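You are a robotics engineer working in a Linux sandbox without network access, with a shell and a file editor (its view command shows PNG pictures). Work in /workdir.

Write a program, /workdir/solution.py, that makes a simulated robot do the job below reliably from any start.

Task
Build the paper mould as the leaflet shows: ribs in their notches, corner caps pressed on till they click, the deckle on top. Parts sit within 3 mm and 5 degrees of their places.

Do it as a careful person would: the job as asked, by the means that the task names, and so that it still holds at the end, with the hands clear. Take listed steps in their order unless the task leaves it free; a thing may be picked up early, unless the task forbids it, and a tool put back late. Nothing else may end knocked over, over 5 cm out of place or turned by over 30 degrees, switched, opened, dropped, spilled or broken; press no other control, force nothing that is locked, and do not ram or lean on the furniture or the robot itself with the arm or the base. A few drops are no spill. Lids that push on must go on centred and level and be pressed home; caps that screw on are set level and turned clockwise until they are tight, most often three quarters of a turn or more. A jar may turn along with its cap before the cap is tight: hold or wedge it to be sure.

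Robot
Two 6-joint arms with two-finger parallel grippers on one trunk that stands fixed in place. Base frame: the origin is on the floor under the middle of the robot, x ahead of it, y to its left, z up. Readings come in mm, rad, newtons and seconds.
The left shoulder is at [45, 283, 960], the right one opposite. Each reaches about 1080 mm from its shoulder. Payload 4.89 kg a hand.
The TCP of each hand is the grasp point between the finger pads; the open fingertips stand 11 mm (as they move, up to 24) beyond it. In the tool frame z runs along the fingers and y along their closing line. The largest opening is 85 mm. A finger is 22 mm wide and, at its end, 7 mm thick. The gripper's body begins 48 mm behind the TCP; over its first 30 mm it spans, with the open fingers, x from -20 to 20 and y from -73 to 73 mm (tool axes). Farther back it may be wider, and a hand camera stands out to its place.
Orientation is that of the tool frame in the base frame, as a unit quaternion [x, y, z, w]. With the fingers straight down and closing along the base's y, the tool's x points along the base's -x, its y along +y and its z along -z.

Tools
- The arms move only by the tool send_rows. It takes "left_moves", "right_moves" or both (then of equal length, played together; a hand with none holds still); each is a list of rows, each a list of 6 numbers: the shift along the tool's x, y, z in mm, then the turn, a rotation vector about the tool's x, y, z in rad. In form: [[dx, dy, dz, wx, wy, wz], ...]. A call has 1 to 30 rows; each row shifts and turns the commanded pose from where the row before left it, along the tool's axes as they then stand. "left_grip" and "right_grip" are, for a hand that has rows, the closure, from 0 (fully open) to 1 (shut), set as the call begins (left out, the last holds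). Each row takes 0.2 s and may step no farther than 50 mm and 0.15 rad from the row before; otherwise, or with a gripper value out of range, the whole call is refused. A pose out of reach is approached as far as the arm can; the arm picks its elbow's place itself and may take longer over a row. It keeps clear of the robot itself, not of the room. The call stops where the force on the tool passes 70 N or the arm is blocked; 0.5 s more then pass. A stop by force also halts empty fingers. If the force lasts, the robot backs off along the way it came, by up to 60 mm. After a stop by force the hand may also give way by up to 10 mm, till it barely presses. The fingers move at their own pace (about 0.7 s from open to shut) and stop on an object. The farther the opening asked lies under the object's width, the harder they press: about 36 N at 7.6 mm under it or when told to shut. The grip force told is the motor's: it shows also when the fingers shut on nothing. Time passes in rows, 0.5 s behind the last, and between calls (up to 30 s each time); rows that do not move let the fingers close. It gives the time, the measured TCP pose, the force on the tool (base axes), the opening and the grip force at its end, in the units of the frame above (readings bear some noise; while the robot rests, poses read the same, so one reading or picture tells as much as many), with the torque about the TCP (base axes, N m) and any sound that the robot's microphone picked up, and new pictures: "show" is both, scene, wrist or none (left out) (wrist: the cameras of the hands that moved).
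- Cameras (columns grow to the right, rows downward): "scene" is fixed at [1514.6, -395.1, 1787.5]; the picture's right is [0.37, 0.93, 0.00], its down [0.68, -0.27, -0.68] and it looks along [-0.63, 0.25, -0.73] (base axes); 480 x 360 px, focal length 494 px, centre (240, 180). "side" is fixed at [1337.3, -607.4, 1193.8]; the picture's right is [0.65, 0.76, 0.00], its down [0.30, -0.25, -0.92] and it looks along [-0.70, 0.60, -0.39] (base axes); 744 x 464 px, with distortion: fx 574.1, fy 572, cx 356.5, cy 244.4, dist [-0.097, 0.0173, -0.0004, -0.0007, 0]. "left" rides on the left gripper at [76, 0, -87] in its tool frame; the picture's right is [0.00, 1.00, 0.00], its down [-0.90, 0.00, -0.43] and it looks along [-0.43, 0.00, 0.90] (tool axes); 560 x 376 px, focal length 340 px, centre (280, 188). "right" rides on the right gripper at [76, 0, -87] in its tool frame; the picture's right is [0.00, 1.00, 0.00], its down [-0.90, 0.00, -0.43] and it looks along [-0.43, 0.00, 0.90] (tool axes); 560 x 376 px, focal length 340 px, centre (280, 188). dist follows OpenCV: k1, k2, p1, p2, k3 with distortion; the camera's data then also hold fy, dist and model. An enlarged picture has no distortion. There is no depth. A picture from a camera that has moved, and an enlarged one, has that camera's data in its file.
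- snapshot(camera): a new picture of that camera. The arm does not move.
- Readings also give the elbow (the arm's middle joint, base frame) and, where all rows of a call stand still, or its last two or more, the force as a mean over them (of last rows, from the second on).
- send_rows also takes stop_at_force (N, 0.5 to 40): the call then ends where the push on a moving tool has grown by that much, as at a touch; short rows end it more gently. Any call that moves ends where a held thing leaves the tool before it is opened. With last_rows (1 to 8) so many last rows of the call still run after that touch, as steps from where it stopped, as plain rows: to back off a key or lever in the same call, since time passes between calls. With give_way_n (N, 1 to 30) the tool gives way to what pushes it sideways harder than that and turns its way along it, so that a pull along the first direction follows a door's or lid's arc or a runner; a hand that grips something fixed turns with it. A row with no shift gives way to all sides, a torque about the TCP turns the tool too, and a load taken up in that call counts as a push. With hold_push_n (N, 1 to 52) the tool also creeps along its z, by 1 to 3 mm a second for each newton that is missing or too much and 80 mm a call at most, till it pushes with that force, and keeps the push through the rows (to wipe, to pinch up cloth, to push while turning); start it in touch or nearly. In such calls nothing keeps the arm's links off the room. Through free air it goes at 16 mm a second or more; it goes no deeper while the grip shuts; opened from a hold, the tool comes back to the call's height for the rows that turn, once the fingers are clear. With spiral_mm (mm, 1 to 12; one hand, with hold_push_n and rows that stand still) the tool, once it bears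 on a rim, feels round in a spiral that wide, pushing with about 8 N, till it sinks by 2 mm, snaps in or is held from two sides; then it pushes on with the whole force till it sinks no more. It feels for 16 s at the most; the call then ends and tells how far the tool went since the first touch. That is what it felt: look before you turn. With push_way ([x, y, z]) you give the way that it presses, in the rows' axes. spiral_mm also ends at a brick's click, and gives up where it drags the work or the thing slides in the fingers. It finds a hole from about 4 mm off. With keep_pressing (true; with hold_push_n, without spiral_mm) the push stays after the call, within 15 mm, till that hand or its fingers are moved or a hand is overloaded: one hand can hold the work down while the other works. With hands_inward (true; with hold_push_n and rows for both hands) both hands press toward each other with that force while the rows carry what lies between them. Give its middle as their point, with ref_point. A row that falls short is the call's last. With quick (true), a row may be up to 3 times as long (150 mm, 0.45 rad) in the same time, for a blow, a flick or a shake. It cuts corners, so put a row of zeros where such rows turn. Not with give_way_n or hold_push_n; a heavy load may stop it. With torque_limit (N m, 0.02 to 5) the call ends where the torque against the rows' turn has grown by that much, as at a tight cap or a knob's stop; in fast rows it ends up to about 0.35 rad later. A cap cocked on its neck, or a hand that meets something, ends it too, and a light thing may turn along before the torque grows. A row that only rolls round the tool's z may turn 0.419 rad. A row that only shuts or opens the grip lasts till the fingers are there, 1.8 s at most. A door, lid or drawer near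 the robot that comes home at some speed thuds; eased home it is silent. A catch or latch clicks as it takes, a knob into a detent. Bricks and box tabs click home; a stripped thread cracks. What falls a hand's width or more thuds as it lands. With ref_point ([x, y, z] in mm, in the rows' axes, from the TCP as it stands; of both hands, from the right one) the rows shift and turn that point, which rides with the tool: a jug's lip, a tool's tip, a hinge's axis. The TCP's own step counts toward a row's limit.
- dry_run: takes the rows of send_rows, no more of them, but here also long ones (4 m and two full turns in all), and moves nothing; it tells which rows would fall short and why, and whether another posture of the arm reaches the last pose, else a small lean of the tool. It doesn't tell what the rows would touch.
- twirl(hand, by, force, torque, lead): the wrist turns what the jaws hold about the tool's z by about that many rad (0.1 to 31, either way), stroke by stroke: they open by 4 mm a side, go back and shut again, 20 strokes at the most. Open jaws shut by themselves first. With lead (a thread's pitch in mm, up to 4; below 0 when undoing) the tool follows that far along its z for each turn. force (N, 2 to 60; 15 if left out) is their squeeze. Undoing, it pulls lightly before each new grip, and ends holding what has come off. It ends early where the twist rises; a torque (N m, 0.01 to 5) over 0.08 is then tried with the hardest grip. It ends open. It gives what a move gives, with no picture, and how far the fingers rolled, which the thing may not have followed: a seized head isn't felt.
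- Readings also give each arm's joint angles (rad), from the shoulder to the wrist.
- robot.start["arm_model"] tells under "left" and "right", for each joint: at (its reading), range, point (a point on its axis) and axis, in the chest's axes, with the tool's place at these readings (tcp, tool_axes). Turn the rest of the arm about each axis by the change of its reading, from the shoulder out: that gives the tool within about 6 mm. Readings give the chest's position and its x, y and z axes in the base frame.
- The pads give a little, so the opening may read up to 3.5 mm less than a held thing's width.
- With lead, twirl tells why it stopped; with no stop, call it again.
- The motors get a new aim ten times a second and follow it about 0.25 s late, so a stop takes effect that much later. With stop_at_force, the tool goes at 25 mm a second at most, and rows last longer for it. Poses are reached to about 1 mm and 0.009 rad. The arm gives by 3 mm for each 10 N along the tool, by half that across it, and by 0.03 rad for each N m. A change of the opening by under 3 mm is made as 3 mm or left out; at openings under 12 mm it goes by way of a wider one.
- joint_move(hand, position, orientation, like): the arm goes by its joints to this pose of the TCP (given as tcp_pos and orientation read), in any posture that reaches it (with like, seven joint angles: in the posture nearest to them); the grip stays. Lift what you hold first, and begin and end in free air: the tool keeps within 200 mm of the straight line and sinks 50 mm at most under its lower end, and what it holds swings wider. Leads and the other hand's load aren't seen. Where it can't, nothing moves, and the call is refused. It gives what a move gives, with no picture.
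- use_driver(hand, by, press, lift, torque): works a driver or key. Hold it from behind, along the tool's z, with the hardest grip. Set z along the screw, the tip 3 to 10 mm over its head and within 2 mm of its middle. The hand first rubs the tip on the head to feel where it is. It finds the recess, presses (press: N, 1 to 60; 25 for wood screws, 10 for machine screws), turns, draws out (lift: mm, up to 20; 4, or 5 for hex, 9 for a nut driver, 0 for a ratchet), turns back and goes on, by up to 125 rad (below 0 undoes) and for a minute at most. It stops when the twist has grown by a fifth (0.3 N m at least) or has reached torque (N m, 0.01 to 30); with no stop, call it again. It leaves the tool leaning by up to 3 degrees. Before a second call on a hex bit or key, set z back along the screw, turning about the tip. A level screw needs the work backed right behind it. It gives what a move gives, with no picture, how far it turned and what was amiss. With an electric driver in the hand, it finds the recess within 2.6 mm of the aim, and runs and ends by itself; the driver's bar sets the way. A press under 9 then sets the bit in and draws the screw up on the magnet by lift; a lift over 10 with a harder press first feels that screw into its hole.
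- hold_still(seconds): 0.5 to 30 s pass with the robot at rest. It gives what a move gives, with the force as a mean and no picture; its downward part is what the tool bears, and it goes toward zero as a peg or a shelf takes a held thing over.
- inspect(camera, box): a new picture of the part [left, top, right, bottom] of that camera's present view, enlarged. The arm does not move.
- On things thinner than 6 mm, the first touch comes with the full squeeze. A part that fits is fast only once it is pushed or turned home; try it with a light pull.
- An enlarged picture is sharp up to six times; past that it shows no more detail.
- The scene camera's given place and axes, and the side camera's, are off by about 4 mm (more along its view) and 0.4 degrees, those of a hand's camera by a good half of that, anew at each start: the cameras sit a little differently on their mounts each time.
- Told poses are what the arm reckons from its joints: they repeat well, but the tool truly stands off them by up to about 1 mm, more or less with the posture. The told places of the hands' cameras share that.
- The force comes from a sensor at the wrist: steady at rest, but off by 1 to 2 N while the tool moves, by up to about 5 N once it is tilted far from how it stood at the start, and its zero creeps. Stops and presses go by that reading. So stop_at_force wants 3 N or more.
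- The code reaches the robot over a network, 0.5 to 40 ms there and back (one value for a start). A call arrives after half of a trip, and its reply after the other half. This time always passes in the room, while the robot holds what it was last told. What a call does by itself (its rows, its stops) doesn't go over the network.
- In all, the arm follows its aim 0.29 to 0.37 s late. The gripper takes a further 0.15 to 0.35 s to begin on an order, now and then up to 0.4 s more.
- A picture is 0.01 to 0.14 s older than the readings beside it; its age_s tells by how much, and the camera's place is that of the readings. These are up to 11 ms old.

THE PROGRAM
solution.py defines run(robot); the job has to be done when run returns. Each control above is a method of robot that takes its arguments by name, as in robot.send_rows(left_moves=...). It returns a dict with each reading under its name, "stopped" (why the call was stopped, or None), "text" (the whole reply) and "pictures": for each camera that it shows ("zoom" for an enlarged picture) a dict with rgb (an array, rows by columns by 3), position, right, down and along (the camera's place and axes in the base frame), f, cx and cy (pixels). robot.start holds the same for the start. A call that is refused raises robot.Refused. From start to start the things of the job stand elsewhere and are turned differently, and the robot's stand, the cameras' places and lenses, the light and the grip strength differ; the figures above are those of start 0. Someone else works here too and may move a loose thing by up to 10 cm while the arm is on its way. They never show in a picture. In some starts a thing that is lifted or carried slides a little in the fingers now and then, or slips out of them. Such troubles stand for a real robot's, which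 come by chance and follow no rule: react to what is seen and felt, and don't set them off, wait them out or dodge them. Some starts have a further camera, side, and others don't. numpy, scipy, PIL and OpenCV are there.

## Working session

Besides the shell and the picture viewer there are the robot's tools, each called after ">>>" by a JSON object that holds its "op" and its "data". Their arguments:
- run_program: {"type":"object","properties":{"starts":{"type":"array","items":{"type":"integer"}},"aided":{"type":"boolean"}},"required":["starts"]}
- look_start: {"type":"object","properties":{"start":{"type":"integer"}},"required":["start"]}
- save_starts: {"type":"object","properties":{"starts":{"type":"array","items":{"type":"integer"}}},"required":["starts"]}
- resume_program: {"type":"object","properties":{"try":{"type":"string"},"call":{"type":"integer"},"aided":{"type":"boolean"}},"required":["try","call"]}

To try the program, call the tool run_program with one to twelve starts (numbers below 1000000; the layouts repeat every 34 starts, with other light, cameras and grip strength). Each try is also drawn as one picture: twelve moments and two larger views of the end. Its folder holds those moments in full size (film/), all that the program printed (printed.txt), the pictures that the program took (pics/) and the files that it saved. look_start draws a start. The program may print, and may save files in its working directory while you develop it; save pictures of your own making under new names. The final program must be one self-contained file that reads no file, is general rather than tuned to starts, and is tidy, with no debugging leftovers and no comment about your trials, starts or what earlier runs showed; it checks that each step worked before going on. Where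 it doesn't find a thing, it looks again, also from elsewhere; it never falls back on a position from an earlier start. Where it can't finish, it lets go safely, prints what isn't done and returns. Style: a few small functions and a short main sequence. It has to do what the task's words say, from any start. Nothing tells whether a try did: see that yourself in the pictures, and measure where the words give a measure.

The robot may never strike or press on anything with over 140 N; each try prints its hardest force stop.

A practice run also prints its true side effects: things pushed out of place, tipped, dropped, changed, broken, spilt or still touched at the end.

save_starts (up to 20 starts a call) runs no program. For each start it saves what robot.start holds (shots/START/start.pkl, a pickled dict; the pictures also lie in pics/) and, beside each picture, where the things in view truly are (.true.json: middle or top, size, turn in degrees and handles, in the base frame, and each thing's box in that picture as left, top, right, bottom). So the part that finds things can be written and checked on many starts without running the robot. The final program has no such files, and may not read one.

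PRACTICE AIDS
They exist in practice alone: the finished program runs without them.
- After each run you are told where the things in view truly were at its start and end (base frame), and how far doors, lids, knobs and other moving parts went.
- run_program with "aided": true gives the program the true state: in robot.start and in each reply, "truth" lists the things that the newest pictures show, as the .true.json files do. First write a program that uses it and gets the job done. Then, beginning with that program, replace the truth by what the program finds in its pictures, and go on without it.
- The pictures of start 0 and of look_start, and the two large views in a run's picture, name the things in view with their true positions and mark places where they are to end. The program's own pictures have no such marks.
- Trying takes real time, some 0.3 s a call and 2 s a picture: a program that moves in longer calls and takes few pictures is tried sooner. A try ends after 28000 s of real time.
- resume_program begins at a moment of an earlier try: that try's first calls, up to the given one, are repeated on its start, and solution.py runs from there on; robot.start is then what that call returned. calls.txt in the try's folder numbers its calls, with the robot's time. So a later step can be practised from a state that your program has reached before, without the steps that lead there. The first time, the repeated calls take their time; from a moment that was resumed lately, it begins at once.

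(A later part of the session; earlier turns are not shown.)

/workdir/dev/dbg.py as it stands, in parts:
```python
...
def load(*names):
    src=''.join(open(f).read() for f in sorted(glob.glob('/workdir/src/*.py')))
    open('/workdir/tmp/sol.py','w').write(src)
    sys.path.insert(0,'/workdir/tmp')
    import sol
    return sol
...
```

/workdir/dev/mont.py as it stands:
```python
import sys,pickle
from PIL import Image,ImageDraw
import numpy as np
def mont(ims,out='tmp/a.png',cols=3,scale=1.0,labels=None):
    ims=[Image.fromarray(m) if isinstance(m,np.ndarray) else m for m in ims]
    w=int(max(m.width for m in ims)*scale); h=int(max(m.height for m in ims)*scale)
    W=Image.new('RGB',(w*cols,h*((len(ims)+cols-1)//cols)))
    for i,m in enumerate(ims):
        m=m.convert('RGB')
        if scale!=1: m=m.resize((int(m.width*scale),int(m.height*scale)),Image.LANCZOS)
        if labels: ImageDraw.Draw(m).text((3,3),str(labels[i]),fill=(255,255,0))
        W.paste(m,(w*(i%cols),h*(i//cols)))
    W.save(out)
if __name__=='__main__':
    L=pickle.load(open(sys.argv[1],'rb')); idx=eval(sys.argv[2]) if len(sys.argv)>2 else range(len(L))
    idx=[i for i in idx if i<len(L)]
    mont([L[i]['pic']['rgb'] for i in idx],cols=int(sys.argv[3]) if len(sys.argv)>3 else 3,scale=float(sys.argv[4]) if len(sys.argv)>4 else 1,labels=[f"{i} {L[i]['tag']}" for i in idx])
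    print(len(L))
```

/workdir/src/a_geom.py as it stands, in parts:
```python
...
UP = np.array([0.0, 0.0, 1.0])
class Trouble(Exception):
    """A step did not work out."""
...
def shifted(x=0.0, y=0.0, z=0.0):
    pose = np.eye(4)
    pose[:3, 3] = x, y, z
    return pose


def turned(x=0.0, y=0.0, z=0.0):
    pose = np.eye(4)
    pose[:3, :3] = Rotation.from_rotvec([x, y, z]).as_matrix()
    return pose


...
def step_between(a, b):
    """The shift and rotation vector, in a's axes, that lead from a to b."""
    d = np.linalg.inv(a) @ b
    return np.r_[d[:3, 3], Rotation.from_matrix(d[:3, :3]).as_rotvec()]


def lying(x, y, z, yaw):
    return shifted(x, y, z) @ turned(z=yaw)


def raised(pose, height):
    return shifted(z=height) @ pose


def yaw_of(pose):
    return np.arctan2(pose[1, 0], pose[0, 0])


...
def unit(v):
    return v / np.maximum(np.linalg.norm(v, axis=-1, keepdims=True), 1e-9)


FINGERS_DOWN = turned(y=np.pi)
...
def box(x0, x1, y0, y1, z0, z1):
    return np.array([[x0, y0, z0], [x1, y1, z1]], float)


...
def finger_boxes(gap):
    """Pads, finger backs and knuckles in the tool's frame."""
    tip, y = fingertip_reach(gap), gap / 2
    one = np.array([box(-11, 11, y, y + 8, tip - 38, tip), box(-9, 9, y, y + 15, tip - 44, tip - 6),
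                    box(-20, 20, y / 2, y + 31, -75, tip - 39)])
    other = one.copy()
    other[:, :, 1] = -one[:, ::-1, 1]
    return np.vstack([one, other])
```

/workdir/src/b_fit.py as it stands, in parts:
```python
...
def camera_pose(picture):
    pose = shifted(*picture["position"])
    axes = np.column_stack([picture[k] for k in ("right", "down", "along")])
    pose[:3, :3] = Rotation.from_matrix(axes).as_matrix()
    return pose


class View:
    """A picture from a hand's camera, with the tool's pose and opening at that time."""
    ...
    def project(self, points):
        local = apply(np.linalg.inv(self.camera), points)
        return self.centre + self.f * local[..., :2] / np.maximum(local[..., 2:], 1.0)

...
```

View /workdir/tmp/a.png

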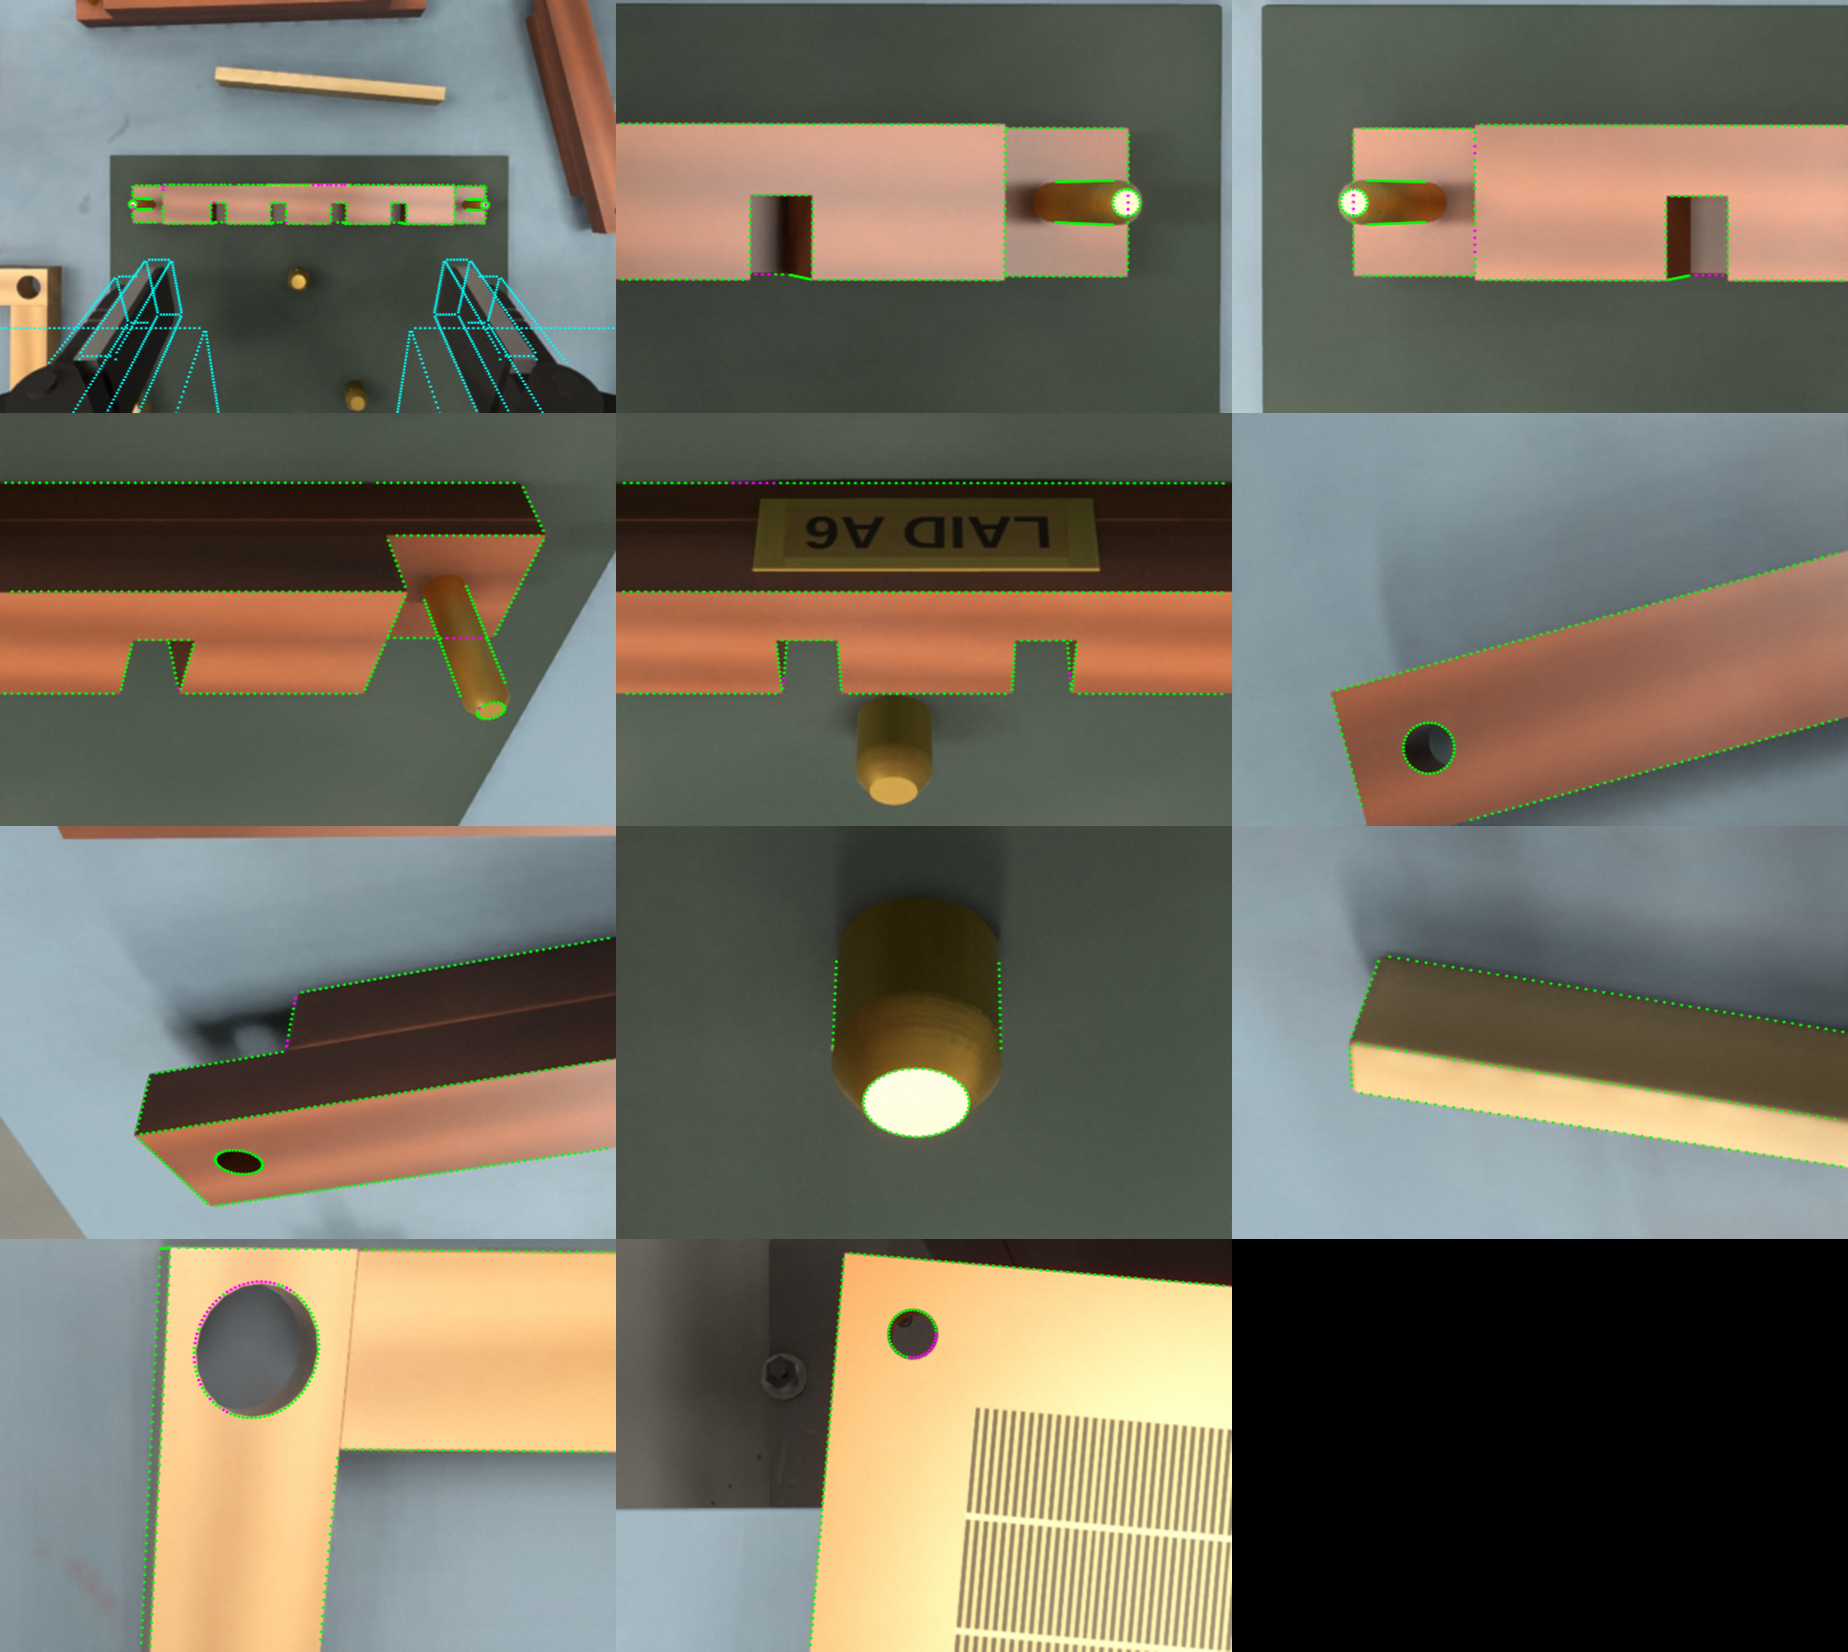

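```bash
cd /workdir; python3 - <<'EOF'
import re
s=open('src/a_geom.py').read()
s=s.replace("""    one = np.array([box(-11, 11, y, y + 8, tip - 38, tip), box(-9, 9, y, y + 15, tip - 44, tip - 6),
                    box(-20, 20, y / 2, y + 31, -75, tip - 39)])""","""    one = np.array([box(-11, 11, y, y + 8, tip - 38, tip), box(-8, 8, y, y + 15, tip - 44, tip - 5),
                    box(-15, 15, y, y + 29, -60, tip - 40)])""")
open('src/a_geom.py','w').write(s)
EOF
cat > src/c_arm.py <<'EOF'


# ---------------------------------------------------------------- the arms

UPPER_ARM, FOREARM, WRIST_OFFSET, WRIST_LINK, HAND_LENGTH = 425.0, 392.0, 134.0, 100.0, 242.0
ROLL_LIMIT = 2.95
HAND_BALLS = np.array([[0, 0, -190, 48], [0, 0, -130, 45], [0, 45, -60, 26], [0, -45, -60, 26],
                       [76, 0, -92, 26], [0, 45, -5, 18], [0, -45, -5, 18]], float)
STILL = [0.0] * 6


def glide(a, b, pace, long_way=False, count=1):
    """Poses from a to b, at most pace mm apart; the tool swings and rolls evenly on the way."""
    axis = np.cross(a[:3, 2], b[:3, 2])
    swing = unit(axis) * np.arctan2(np.linalg.norm(axis), a[:3, 2] @ b[:3, 2])
    roll = yaw_of(np.linalg.inv(turned(*swing) @ a) @ b)
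    roll -= long_way * np.copysign(2 * np.pi, roll)
    way = b[:3, 3] - a[:3, 3]
    count = max(count, int(np.ceil(np.linalg.norm(way) / pace)),
                int(np.ceil((abs(roll) + np.linalg.norm(swing)) / min(0.14, max(pace, 12) / 200))))
    t = np.arange(1, count + 1)[:, None] / count
    poses = np.tile(np.eye(4), (count, 1, 1))
    poses[:, :3, :3] = (Rotation.from_rotvec(t * swing) * Rotation.from_matrix(a[:3, :3])
                        * Rotation.from_rotvec(t * roll * UP)).as_matrix()
    poses[:, :3, 3] = a[:3, 3] + t * way
    return list(poses)


class Arm:
    """One arm: its readings, the pose it was last told (aim), its camera and its reach."""

    def __init__(self, bench, side):
        self.bench, self.side, self.sign = bench, side, 1 if side == "left" else -1
        start = bench.robot.start
        model = start["arm_model"][side]
        self.base = np.add(model["point"][0], start["chest position"])
        self.read(start)
        self.aim = self.pose
        tool = self.pose.copy()
        tool[:3, :3] = Rotation.from_matrix(np.transpose(model["tool_axes"])).as_matrix()
        self.told_mount = np.linalg.inv(tool) @ camera_pose(start["pictures"][side])
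        self.mount = self.told_mount
        self.held = self.grip = None

    def read(self, reply):
        self.pose = shifted(*reply[self.side + "_tcp_pos"])
        self.pose[:3, :3] = Rotation.from_quat(reply[self.side + "_orientation"]).as_matrix()
        self.gap = reply[self.side + "_finger_gap"]
        self.force = np.array(reply.get(self.side + "_mean force") or reply[self.side + "_wrist_force"])

    def view(self, around=None, zoom=3.0):
        """Takes a picture, or an enlarged one around a point."""
        robot = self.bench.robot
        if around is None:
            picture = robot.snapshot(camera=self.side)["pictures"][self.side]
        else:
            whole = View(robot.start["pictures"][self.side], self)
            half = np.rint(whole.size / zoom / 2)
            middle = np.rint(np.clip(whole.project(around), half, whole.size - half))
            frame = [int(v) for v in np.r_[middle - half, middle + half]]
            picture = robot.inspect(camera=self.side, box=frame)["pictures"]["zoom"]
        self.pose = self.pose.copy()
        self.pose[:3, :3] = (camera_pose(picture) @ np.linalg.inv(self.told_mount))[:3, :3]
        return View(picture, self)

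    def posture(self, poses):
        """For each pose: spare reach, the last joint's angle, and the arm as balls (x, y, z, radius)."""
        poses = np.asarray(poses)
        ahead, back = poses[:, :3, 2], -poses[:, :3, 0]
        wrist = poses[:, :3, 3] - HAND_LENGTH * ahead - self.base
        inward = -self.sign * WRIST_OFFSET
        heading = (np.arctan2(wrist[:, 1], wrist[:, 0])
                   - np.arcsin(np.clip(inward / np.hypot(wrist[:, 0], wrist[:, 1]), -1, 1)))
        out = np.c_[np.cos(heading), np.sin(heading), 0 * heading]
        across = np.cross(UP, out)
        link = unit(np.cross(ahead, across))
        roll = np.arctan2((np.cross(link, back) * ahead).sum(1), (link * back).sum(1))
        end = wrist - WRIST_LINK * link - inward * across
        forward, span = (end * out).sum(1), np.linalg.norm(end, axis=1)
        lift = np.arctan2(end[:, 2], forward) + np.arccos(np.clip(
            (UPPER_ARM ** 2 + span ** 2 - FOREARM ** 2) / (2 * UPPER_ARM * span), -1, 1))
        elbow = UPPER_ARM * (np.cos(lift)[:, None] * out + np.sin(lift)[:, None] * UP)
        joints = [(elbow + (end - elbow) * t, 50) for t in (0.2, 0.4, 0.6, 0.8)]
        joints += [(end, 62), (end + inward * across, 58), (wrist, 55)]
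        balls = [np.c_[self.base + centre, np.full(len(poses), radius)] for centre, radius in joints]
        balls += [np.c_[poses[:, :3] @ np.r_[ball[:3], 1], np.full(len(poses), ball[3])] for ball in HAND_BALLS]
        spare = np.minimum(UPPER_ARM + FOREARM - span, np.minimum(span - 150, forward - 60))
        return spare, roll, np.stack(balls, 1)

    def can_take(self, poses, spare=10.0):
        """Which of these poses are in reach, with the arm clear of the leaflet and of what lies about."""
        left, roll, balls = self.posture(poses)
        low = (balls[:, :-2, 2] - balls[:, :-2, 3]).min(1) < self.bench.table + 12
        return (left > spare) & (np.abs(roll) < ROLL_LIMIT) & ~low & (self.bench.leaflet_gap(balls).min(1) > 8)

    def route(self, goal, height, pace):
        """Poses that lead up to at least this TCP height, across, and down to the goal."""
        start = self.aim
        for level, tuck in itertools.product((height, height + 70, self.bench.table + 330), (0, 120, 240)):
            stops = [raised(p, max(0, level - p[2, 3])) for p in (start, goal)]
            if tuck:
                inward = unit((self.base - (start[:3, 3] + goal[:3, 3]) / 2) * [1, 1, 0]) * tuck
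                stops[1:1] = [shifted(*inward) @ p for p in stops]
            stops = [start] + stops + [goal]
            for long_way in (False, True):
                legs = [(a, b, long_way and i == len(stops) // 2 - 1)
                        for i, (a, b) in enumerate(zip(stops, stops[1:]))]
                poses = [p for a, b, way in legs if way or not np.allclose(a, b) for p in glide(a, b, pace, way)]
                rolls = self.posture([start] + poses)[1]
                if not poses or (self.can_take(poses, 3)[1:].all() and np.abs(np.diff(rolls)).max() < 1):
                    return poses
        raise Trouble(f"the {self.side} arm finds no way to {goal[:3, 3].round()}")

    def rows(self, poses):
        steps = [step_between(a, b) for a, b in zip([self.aim] + poses, poses)]
        return [[float(v) for v in step] for step in steps]

    def follow(self, poses, **options):
        """Plays the poses; gives the reason if a call was stopped."""
        for i in range(0, len(poses), 30):
            stopped = self.bench.send({self: poses[i:i + 30]}, **options)
            if stopped:
                return stopped
        return None

    def travel(self, goal, height=None, pace=45.0):
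        height = self.bench.table + 100 if height is None else height
        stopped = self.follow(self.route(goal, height, pace))
        if stopped:
            raise Trouble(f"the {self.side} arm was stopped on its way: {stopped}")

    def rise(self, height, pace=20.0, **options):
        return self.follow(glide(self.aim, raised(self.aim, height), pace), **options)

    def set_gap(self, gap):
        self.bench.send({self: [self.aim]}, **{self.side + "_grip": float(np.clip(1 - gap / 85, 0, 1))})

    def park(self):
        goal = shifted(330, self.sign * 500, self.bench.table + 370) @ FINGERS_DOWN
        if np.linalg.norm(goal[:3, 3] - self.aim[:3, 3]) > 5:
            self.travel(goal)

    def outlook(self, point, distance, towards=UP):
        """The best pose from which the camera sees the point from about this way, and its cost."""
        looks = []
        for lean, way, roll in itertools.product((0, 0.2, 0.44, 0.7), range(8), range(12)):
            if lean or not way:
                camera = turned(*(lean * np.array([np.cos(way * np.pi / 4), np.sin(way * np.pi / 4), 0])))
                looks.append(camera @ turned(z=roll * np.pi / 6) @ FINGERS_DOWN @ shifted(z=-distance))
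        looks = shifted(*point) @ turned(*np.cross(UP, towards)) @ np.array(looks)
        poses = looks @ np.linalg.inv(self.mount)
        change = Rotation.from_matrix(self.aim[:3, :3].T @ poses[:, :3, :3]).magnitude()
        cost = np.arccos(np.clip(-looks[:, :3, 2] @ towards, -1, 1)) + 0.08 * change + 0.4 * (1 + poses[:, 2, 2])
        cost[~self.can_take(poses, 15) | (poses[:, 2, 3] < self.bench.table + 85)] = np.inf
        return poses[cost.argmin()], cost.min()
EOF
cat > dev/rec.py <<'EOF'

class Recorder:
    def __init__(s,robot):
        s._r=robot; s.start=robot.start; s.Refused=robot.Refused; s.log=[('start',{},robot.start)]
    def __getattr__(s,name):
        f=getattr(s._r,name)
        def call(**kw):
            r=f(**kw); s.log.append((name,kw,r)); return r
        return call
    def save(s):
        import pickle,copy
        out=[]
        for n,kw,r in s.log:
            r=dict(r)
            r['pictures']={k:{**p,'rgb':cv2.imencode('.png',np.asarray(p['rgb']))[1]} for k,p in (r.get('pictures') or {}).items()}
            out.append((n,kw,r))
        pickle.dump(out,open('rec.pkl','wb'))
EOF
cat > dev/p5.py <<'EOF'

class Bench:
    def __init__(self, robot):
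        self.robot, self.table = robot, 740.0
        self.arms = [Arm(self, side) for side in ("left", "right")]
    def leaflet_gap(self, balls): return np.full(balls.shape[:-1], 99.0)
    def send(self, paths, **options):
        reply = self.robot.send_rows(**{arm.side + "_moves": arm.rows(p) for arm, p in paths.items()}, **options)
        for arm in self.arms: arm.read(reply)
        for arm, p in paths.items():
            off=step_between(p[-1],arm.pose)
            if np.abs(off[:3]).max()>1.5 or np.abs(off[3:]).max()>.012: print('off',arm.side,off.round(3),reply['stopped'])
            arm.aim = arm.pose if reply["stopped"] else p[-1]
        return reply["stopped"]
def run(robot):
    import pickle
    b=Bench(robot); L,R=b.arms; out=[]
    def keep(arm,tag):
        p=robot.snapshot(camera=arm.side)['pictures'][arm.side]
        pose=arm.pose.copy(); pose[:3,:3]=(camera_pose(p) @ np.linalg.inv(arm.told_mount))[:3,:3]
        out.append((tag,arm.side,pose,arm.told_mount,p))
    lf=[t for t in robot.start['truth'] if t['name']=='mould leaflet'][0]['centre']
    sc=[t for t in robot.start['truth'] if t['name']=='wire screen'][0]['centre']
    mx=round((sc[0]+272)/50)*50; my=round((lf[1]-305-20)/50)*50+20
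    for a in b.arms: a.rise(1110-a.pose[2,3],45); a.park()
    for a in (R,L):
        a.travel(a.outlook([680,a.sign*60+45,740],480)[0],1080); keep(a,'first')
        for yaw,pitch,dx,dy,z in ((-1.9,0,0,0,230),(0,0,0,0,230),(1.9,0,0,0,230),(1.57,.45,0,0,190),(0,.45,0,0,190),(0,-.3,-90,0,160),(0,0,-70,-a.sign*-50,140)):
            h=np.arctan2(my-a.base[1],mx-a.base[0])
            g=lying(mx+dx,my+dy,740+z,h+yaw)@FINGERS_DOWN@turned(y=pitch)
            if a.can_take([g])[0]: a.travel(g); keep(a,'cal')
        for x in (-300,-110,80,270,430):
            g,c=a.outlook([mx+x,my+(70 if a is L else -150),740],430); a.travel(g,1050); keep(a,'survey')
        a.park()
    pickle.dump((out,robot.start['truth']),open('survey.pkl','wb'))
EOF
cat src/a_geom.py src/b_fit.py src/c_arm.py dev/p5.py > solution.py
```

```text
(no output)
```

>>> {"op": "run_program", "data": {"starts": [3], "aided": true}}

```text
start 3: the program ran to its end; ended at 94 s after 57 calls; force stops 0; side effects: none; picture: runs/009_start3/film.png
truly, at the start (base frame, mm): labelled side rail middle [700.0, -99.0, 759.0], turned 0.0 degrees; plain side rail middle [695.0, -195.0, 757.0], turned -178.0 degrees; end rail middle [532.0, -150.0, 751.0], turned 1.0 degrees; end rail middle [459.0, -158.0, 751.0], turned -9.0 degrees; mould rib middle [754.0, -22.0, 749.0], turned -124.0 degrees; mould rib middle [630.0, 2.0, 749.0], turned -152.0 degrees; mould rib middle [899.0, -217.0, 747.0], turned -118.0 degrees; mould rib middle [1083.0, -202.0, 747.0], turned 141.0 degrees; wire screen middle [412.0, 32.0, 757.0], turned -3.0 degrees; deckle frame middle [1006.0, 47.0, 746.0], turned 19.0 degrees; corner cap middle [570.0, -134.0, 748.0], turned 4.0 degrees; corner cap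 middle [656.0, -244.0, 748.0], turned -39.0 degrees; corner cap middle [648.0, -155.0, 748.0], turned 22.0 degrees; corner cap middle [356.0, -135.0, 748.0], turned 110.0 degrees; mould leaflet middle [596.0, 260.0, 873.0], turned -7.0 degrees
truly, at the end (base frame, mm): labelled side rail middle [700.0, -99.0, 759.0], turned 0.0 degrees; plain side rail middle [695.0, -195.0, 757.0], turned -178.0 degrees; end rail middle [532.0, -150.0, 751.0], turned 1.0 degrees; end rail middle [459.0, -158.0, 751.0], turned -9.0 degrees; mould rib middle [754.0, -22.0, 749.0], turned -124.0 degrees; mould rib middle [630.0, 2.0, 749.0], turned -152.0 degrees; mould rib middle [899.0, -217.0, 747.0], turned -118.0 degrees; mould rib middle [1083.0, -202.0, 747.0], turned 141.0 degrees; wire screen middle [412.0, 32.0, 757.0], turned -3.0 degrees; deckle frame middle [1006.0, 47.0, 746.0], turned 19.0 degrees; corner cap middle [570.0, -134.0, 748.0], turned 4.0 degrees; corner cap middle [656.0, -244.0, 748.0], turned -39.0 degrees; corner cap middle [648.0, -155.0, 748.0], turned 22.0 degrees; corner cap middle [356.0, -135.0, 748.0], turned 110.0 degrees
```

```bash
cd /workdir; d=$(ls -d runs/*/ | tail -1); python3 -c "
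import sys,pickle; sys.path.insert(0,'dev')
from mont import mont
o,t=pickle.load(open('$d/survey.pkl','rb'))
mont([x[4]['rgb'] for x in o],cols=6,scale=0.55,labels=[x[0]+x[1] for x in o])"
```

```text
(no output)
```

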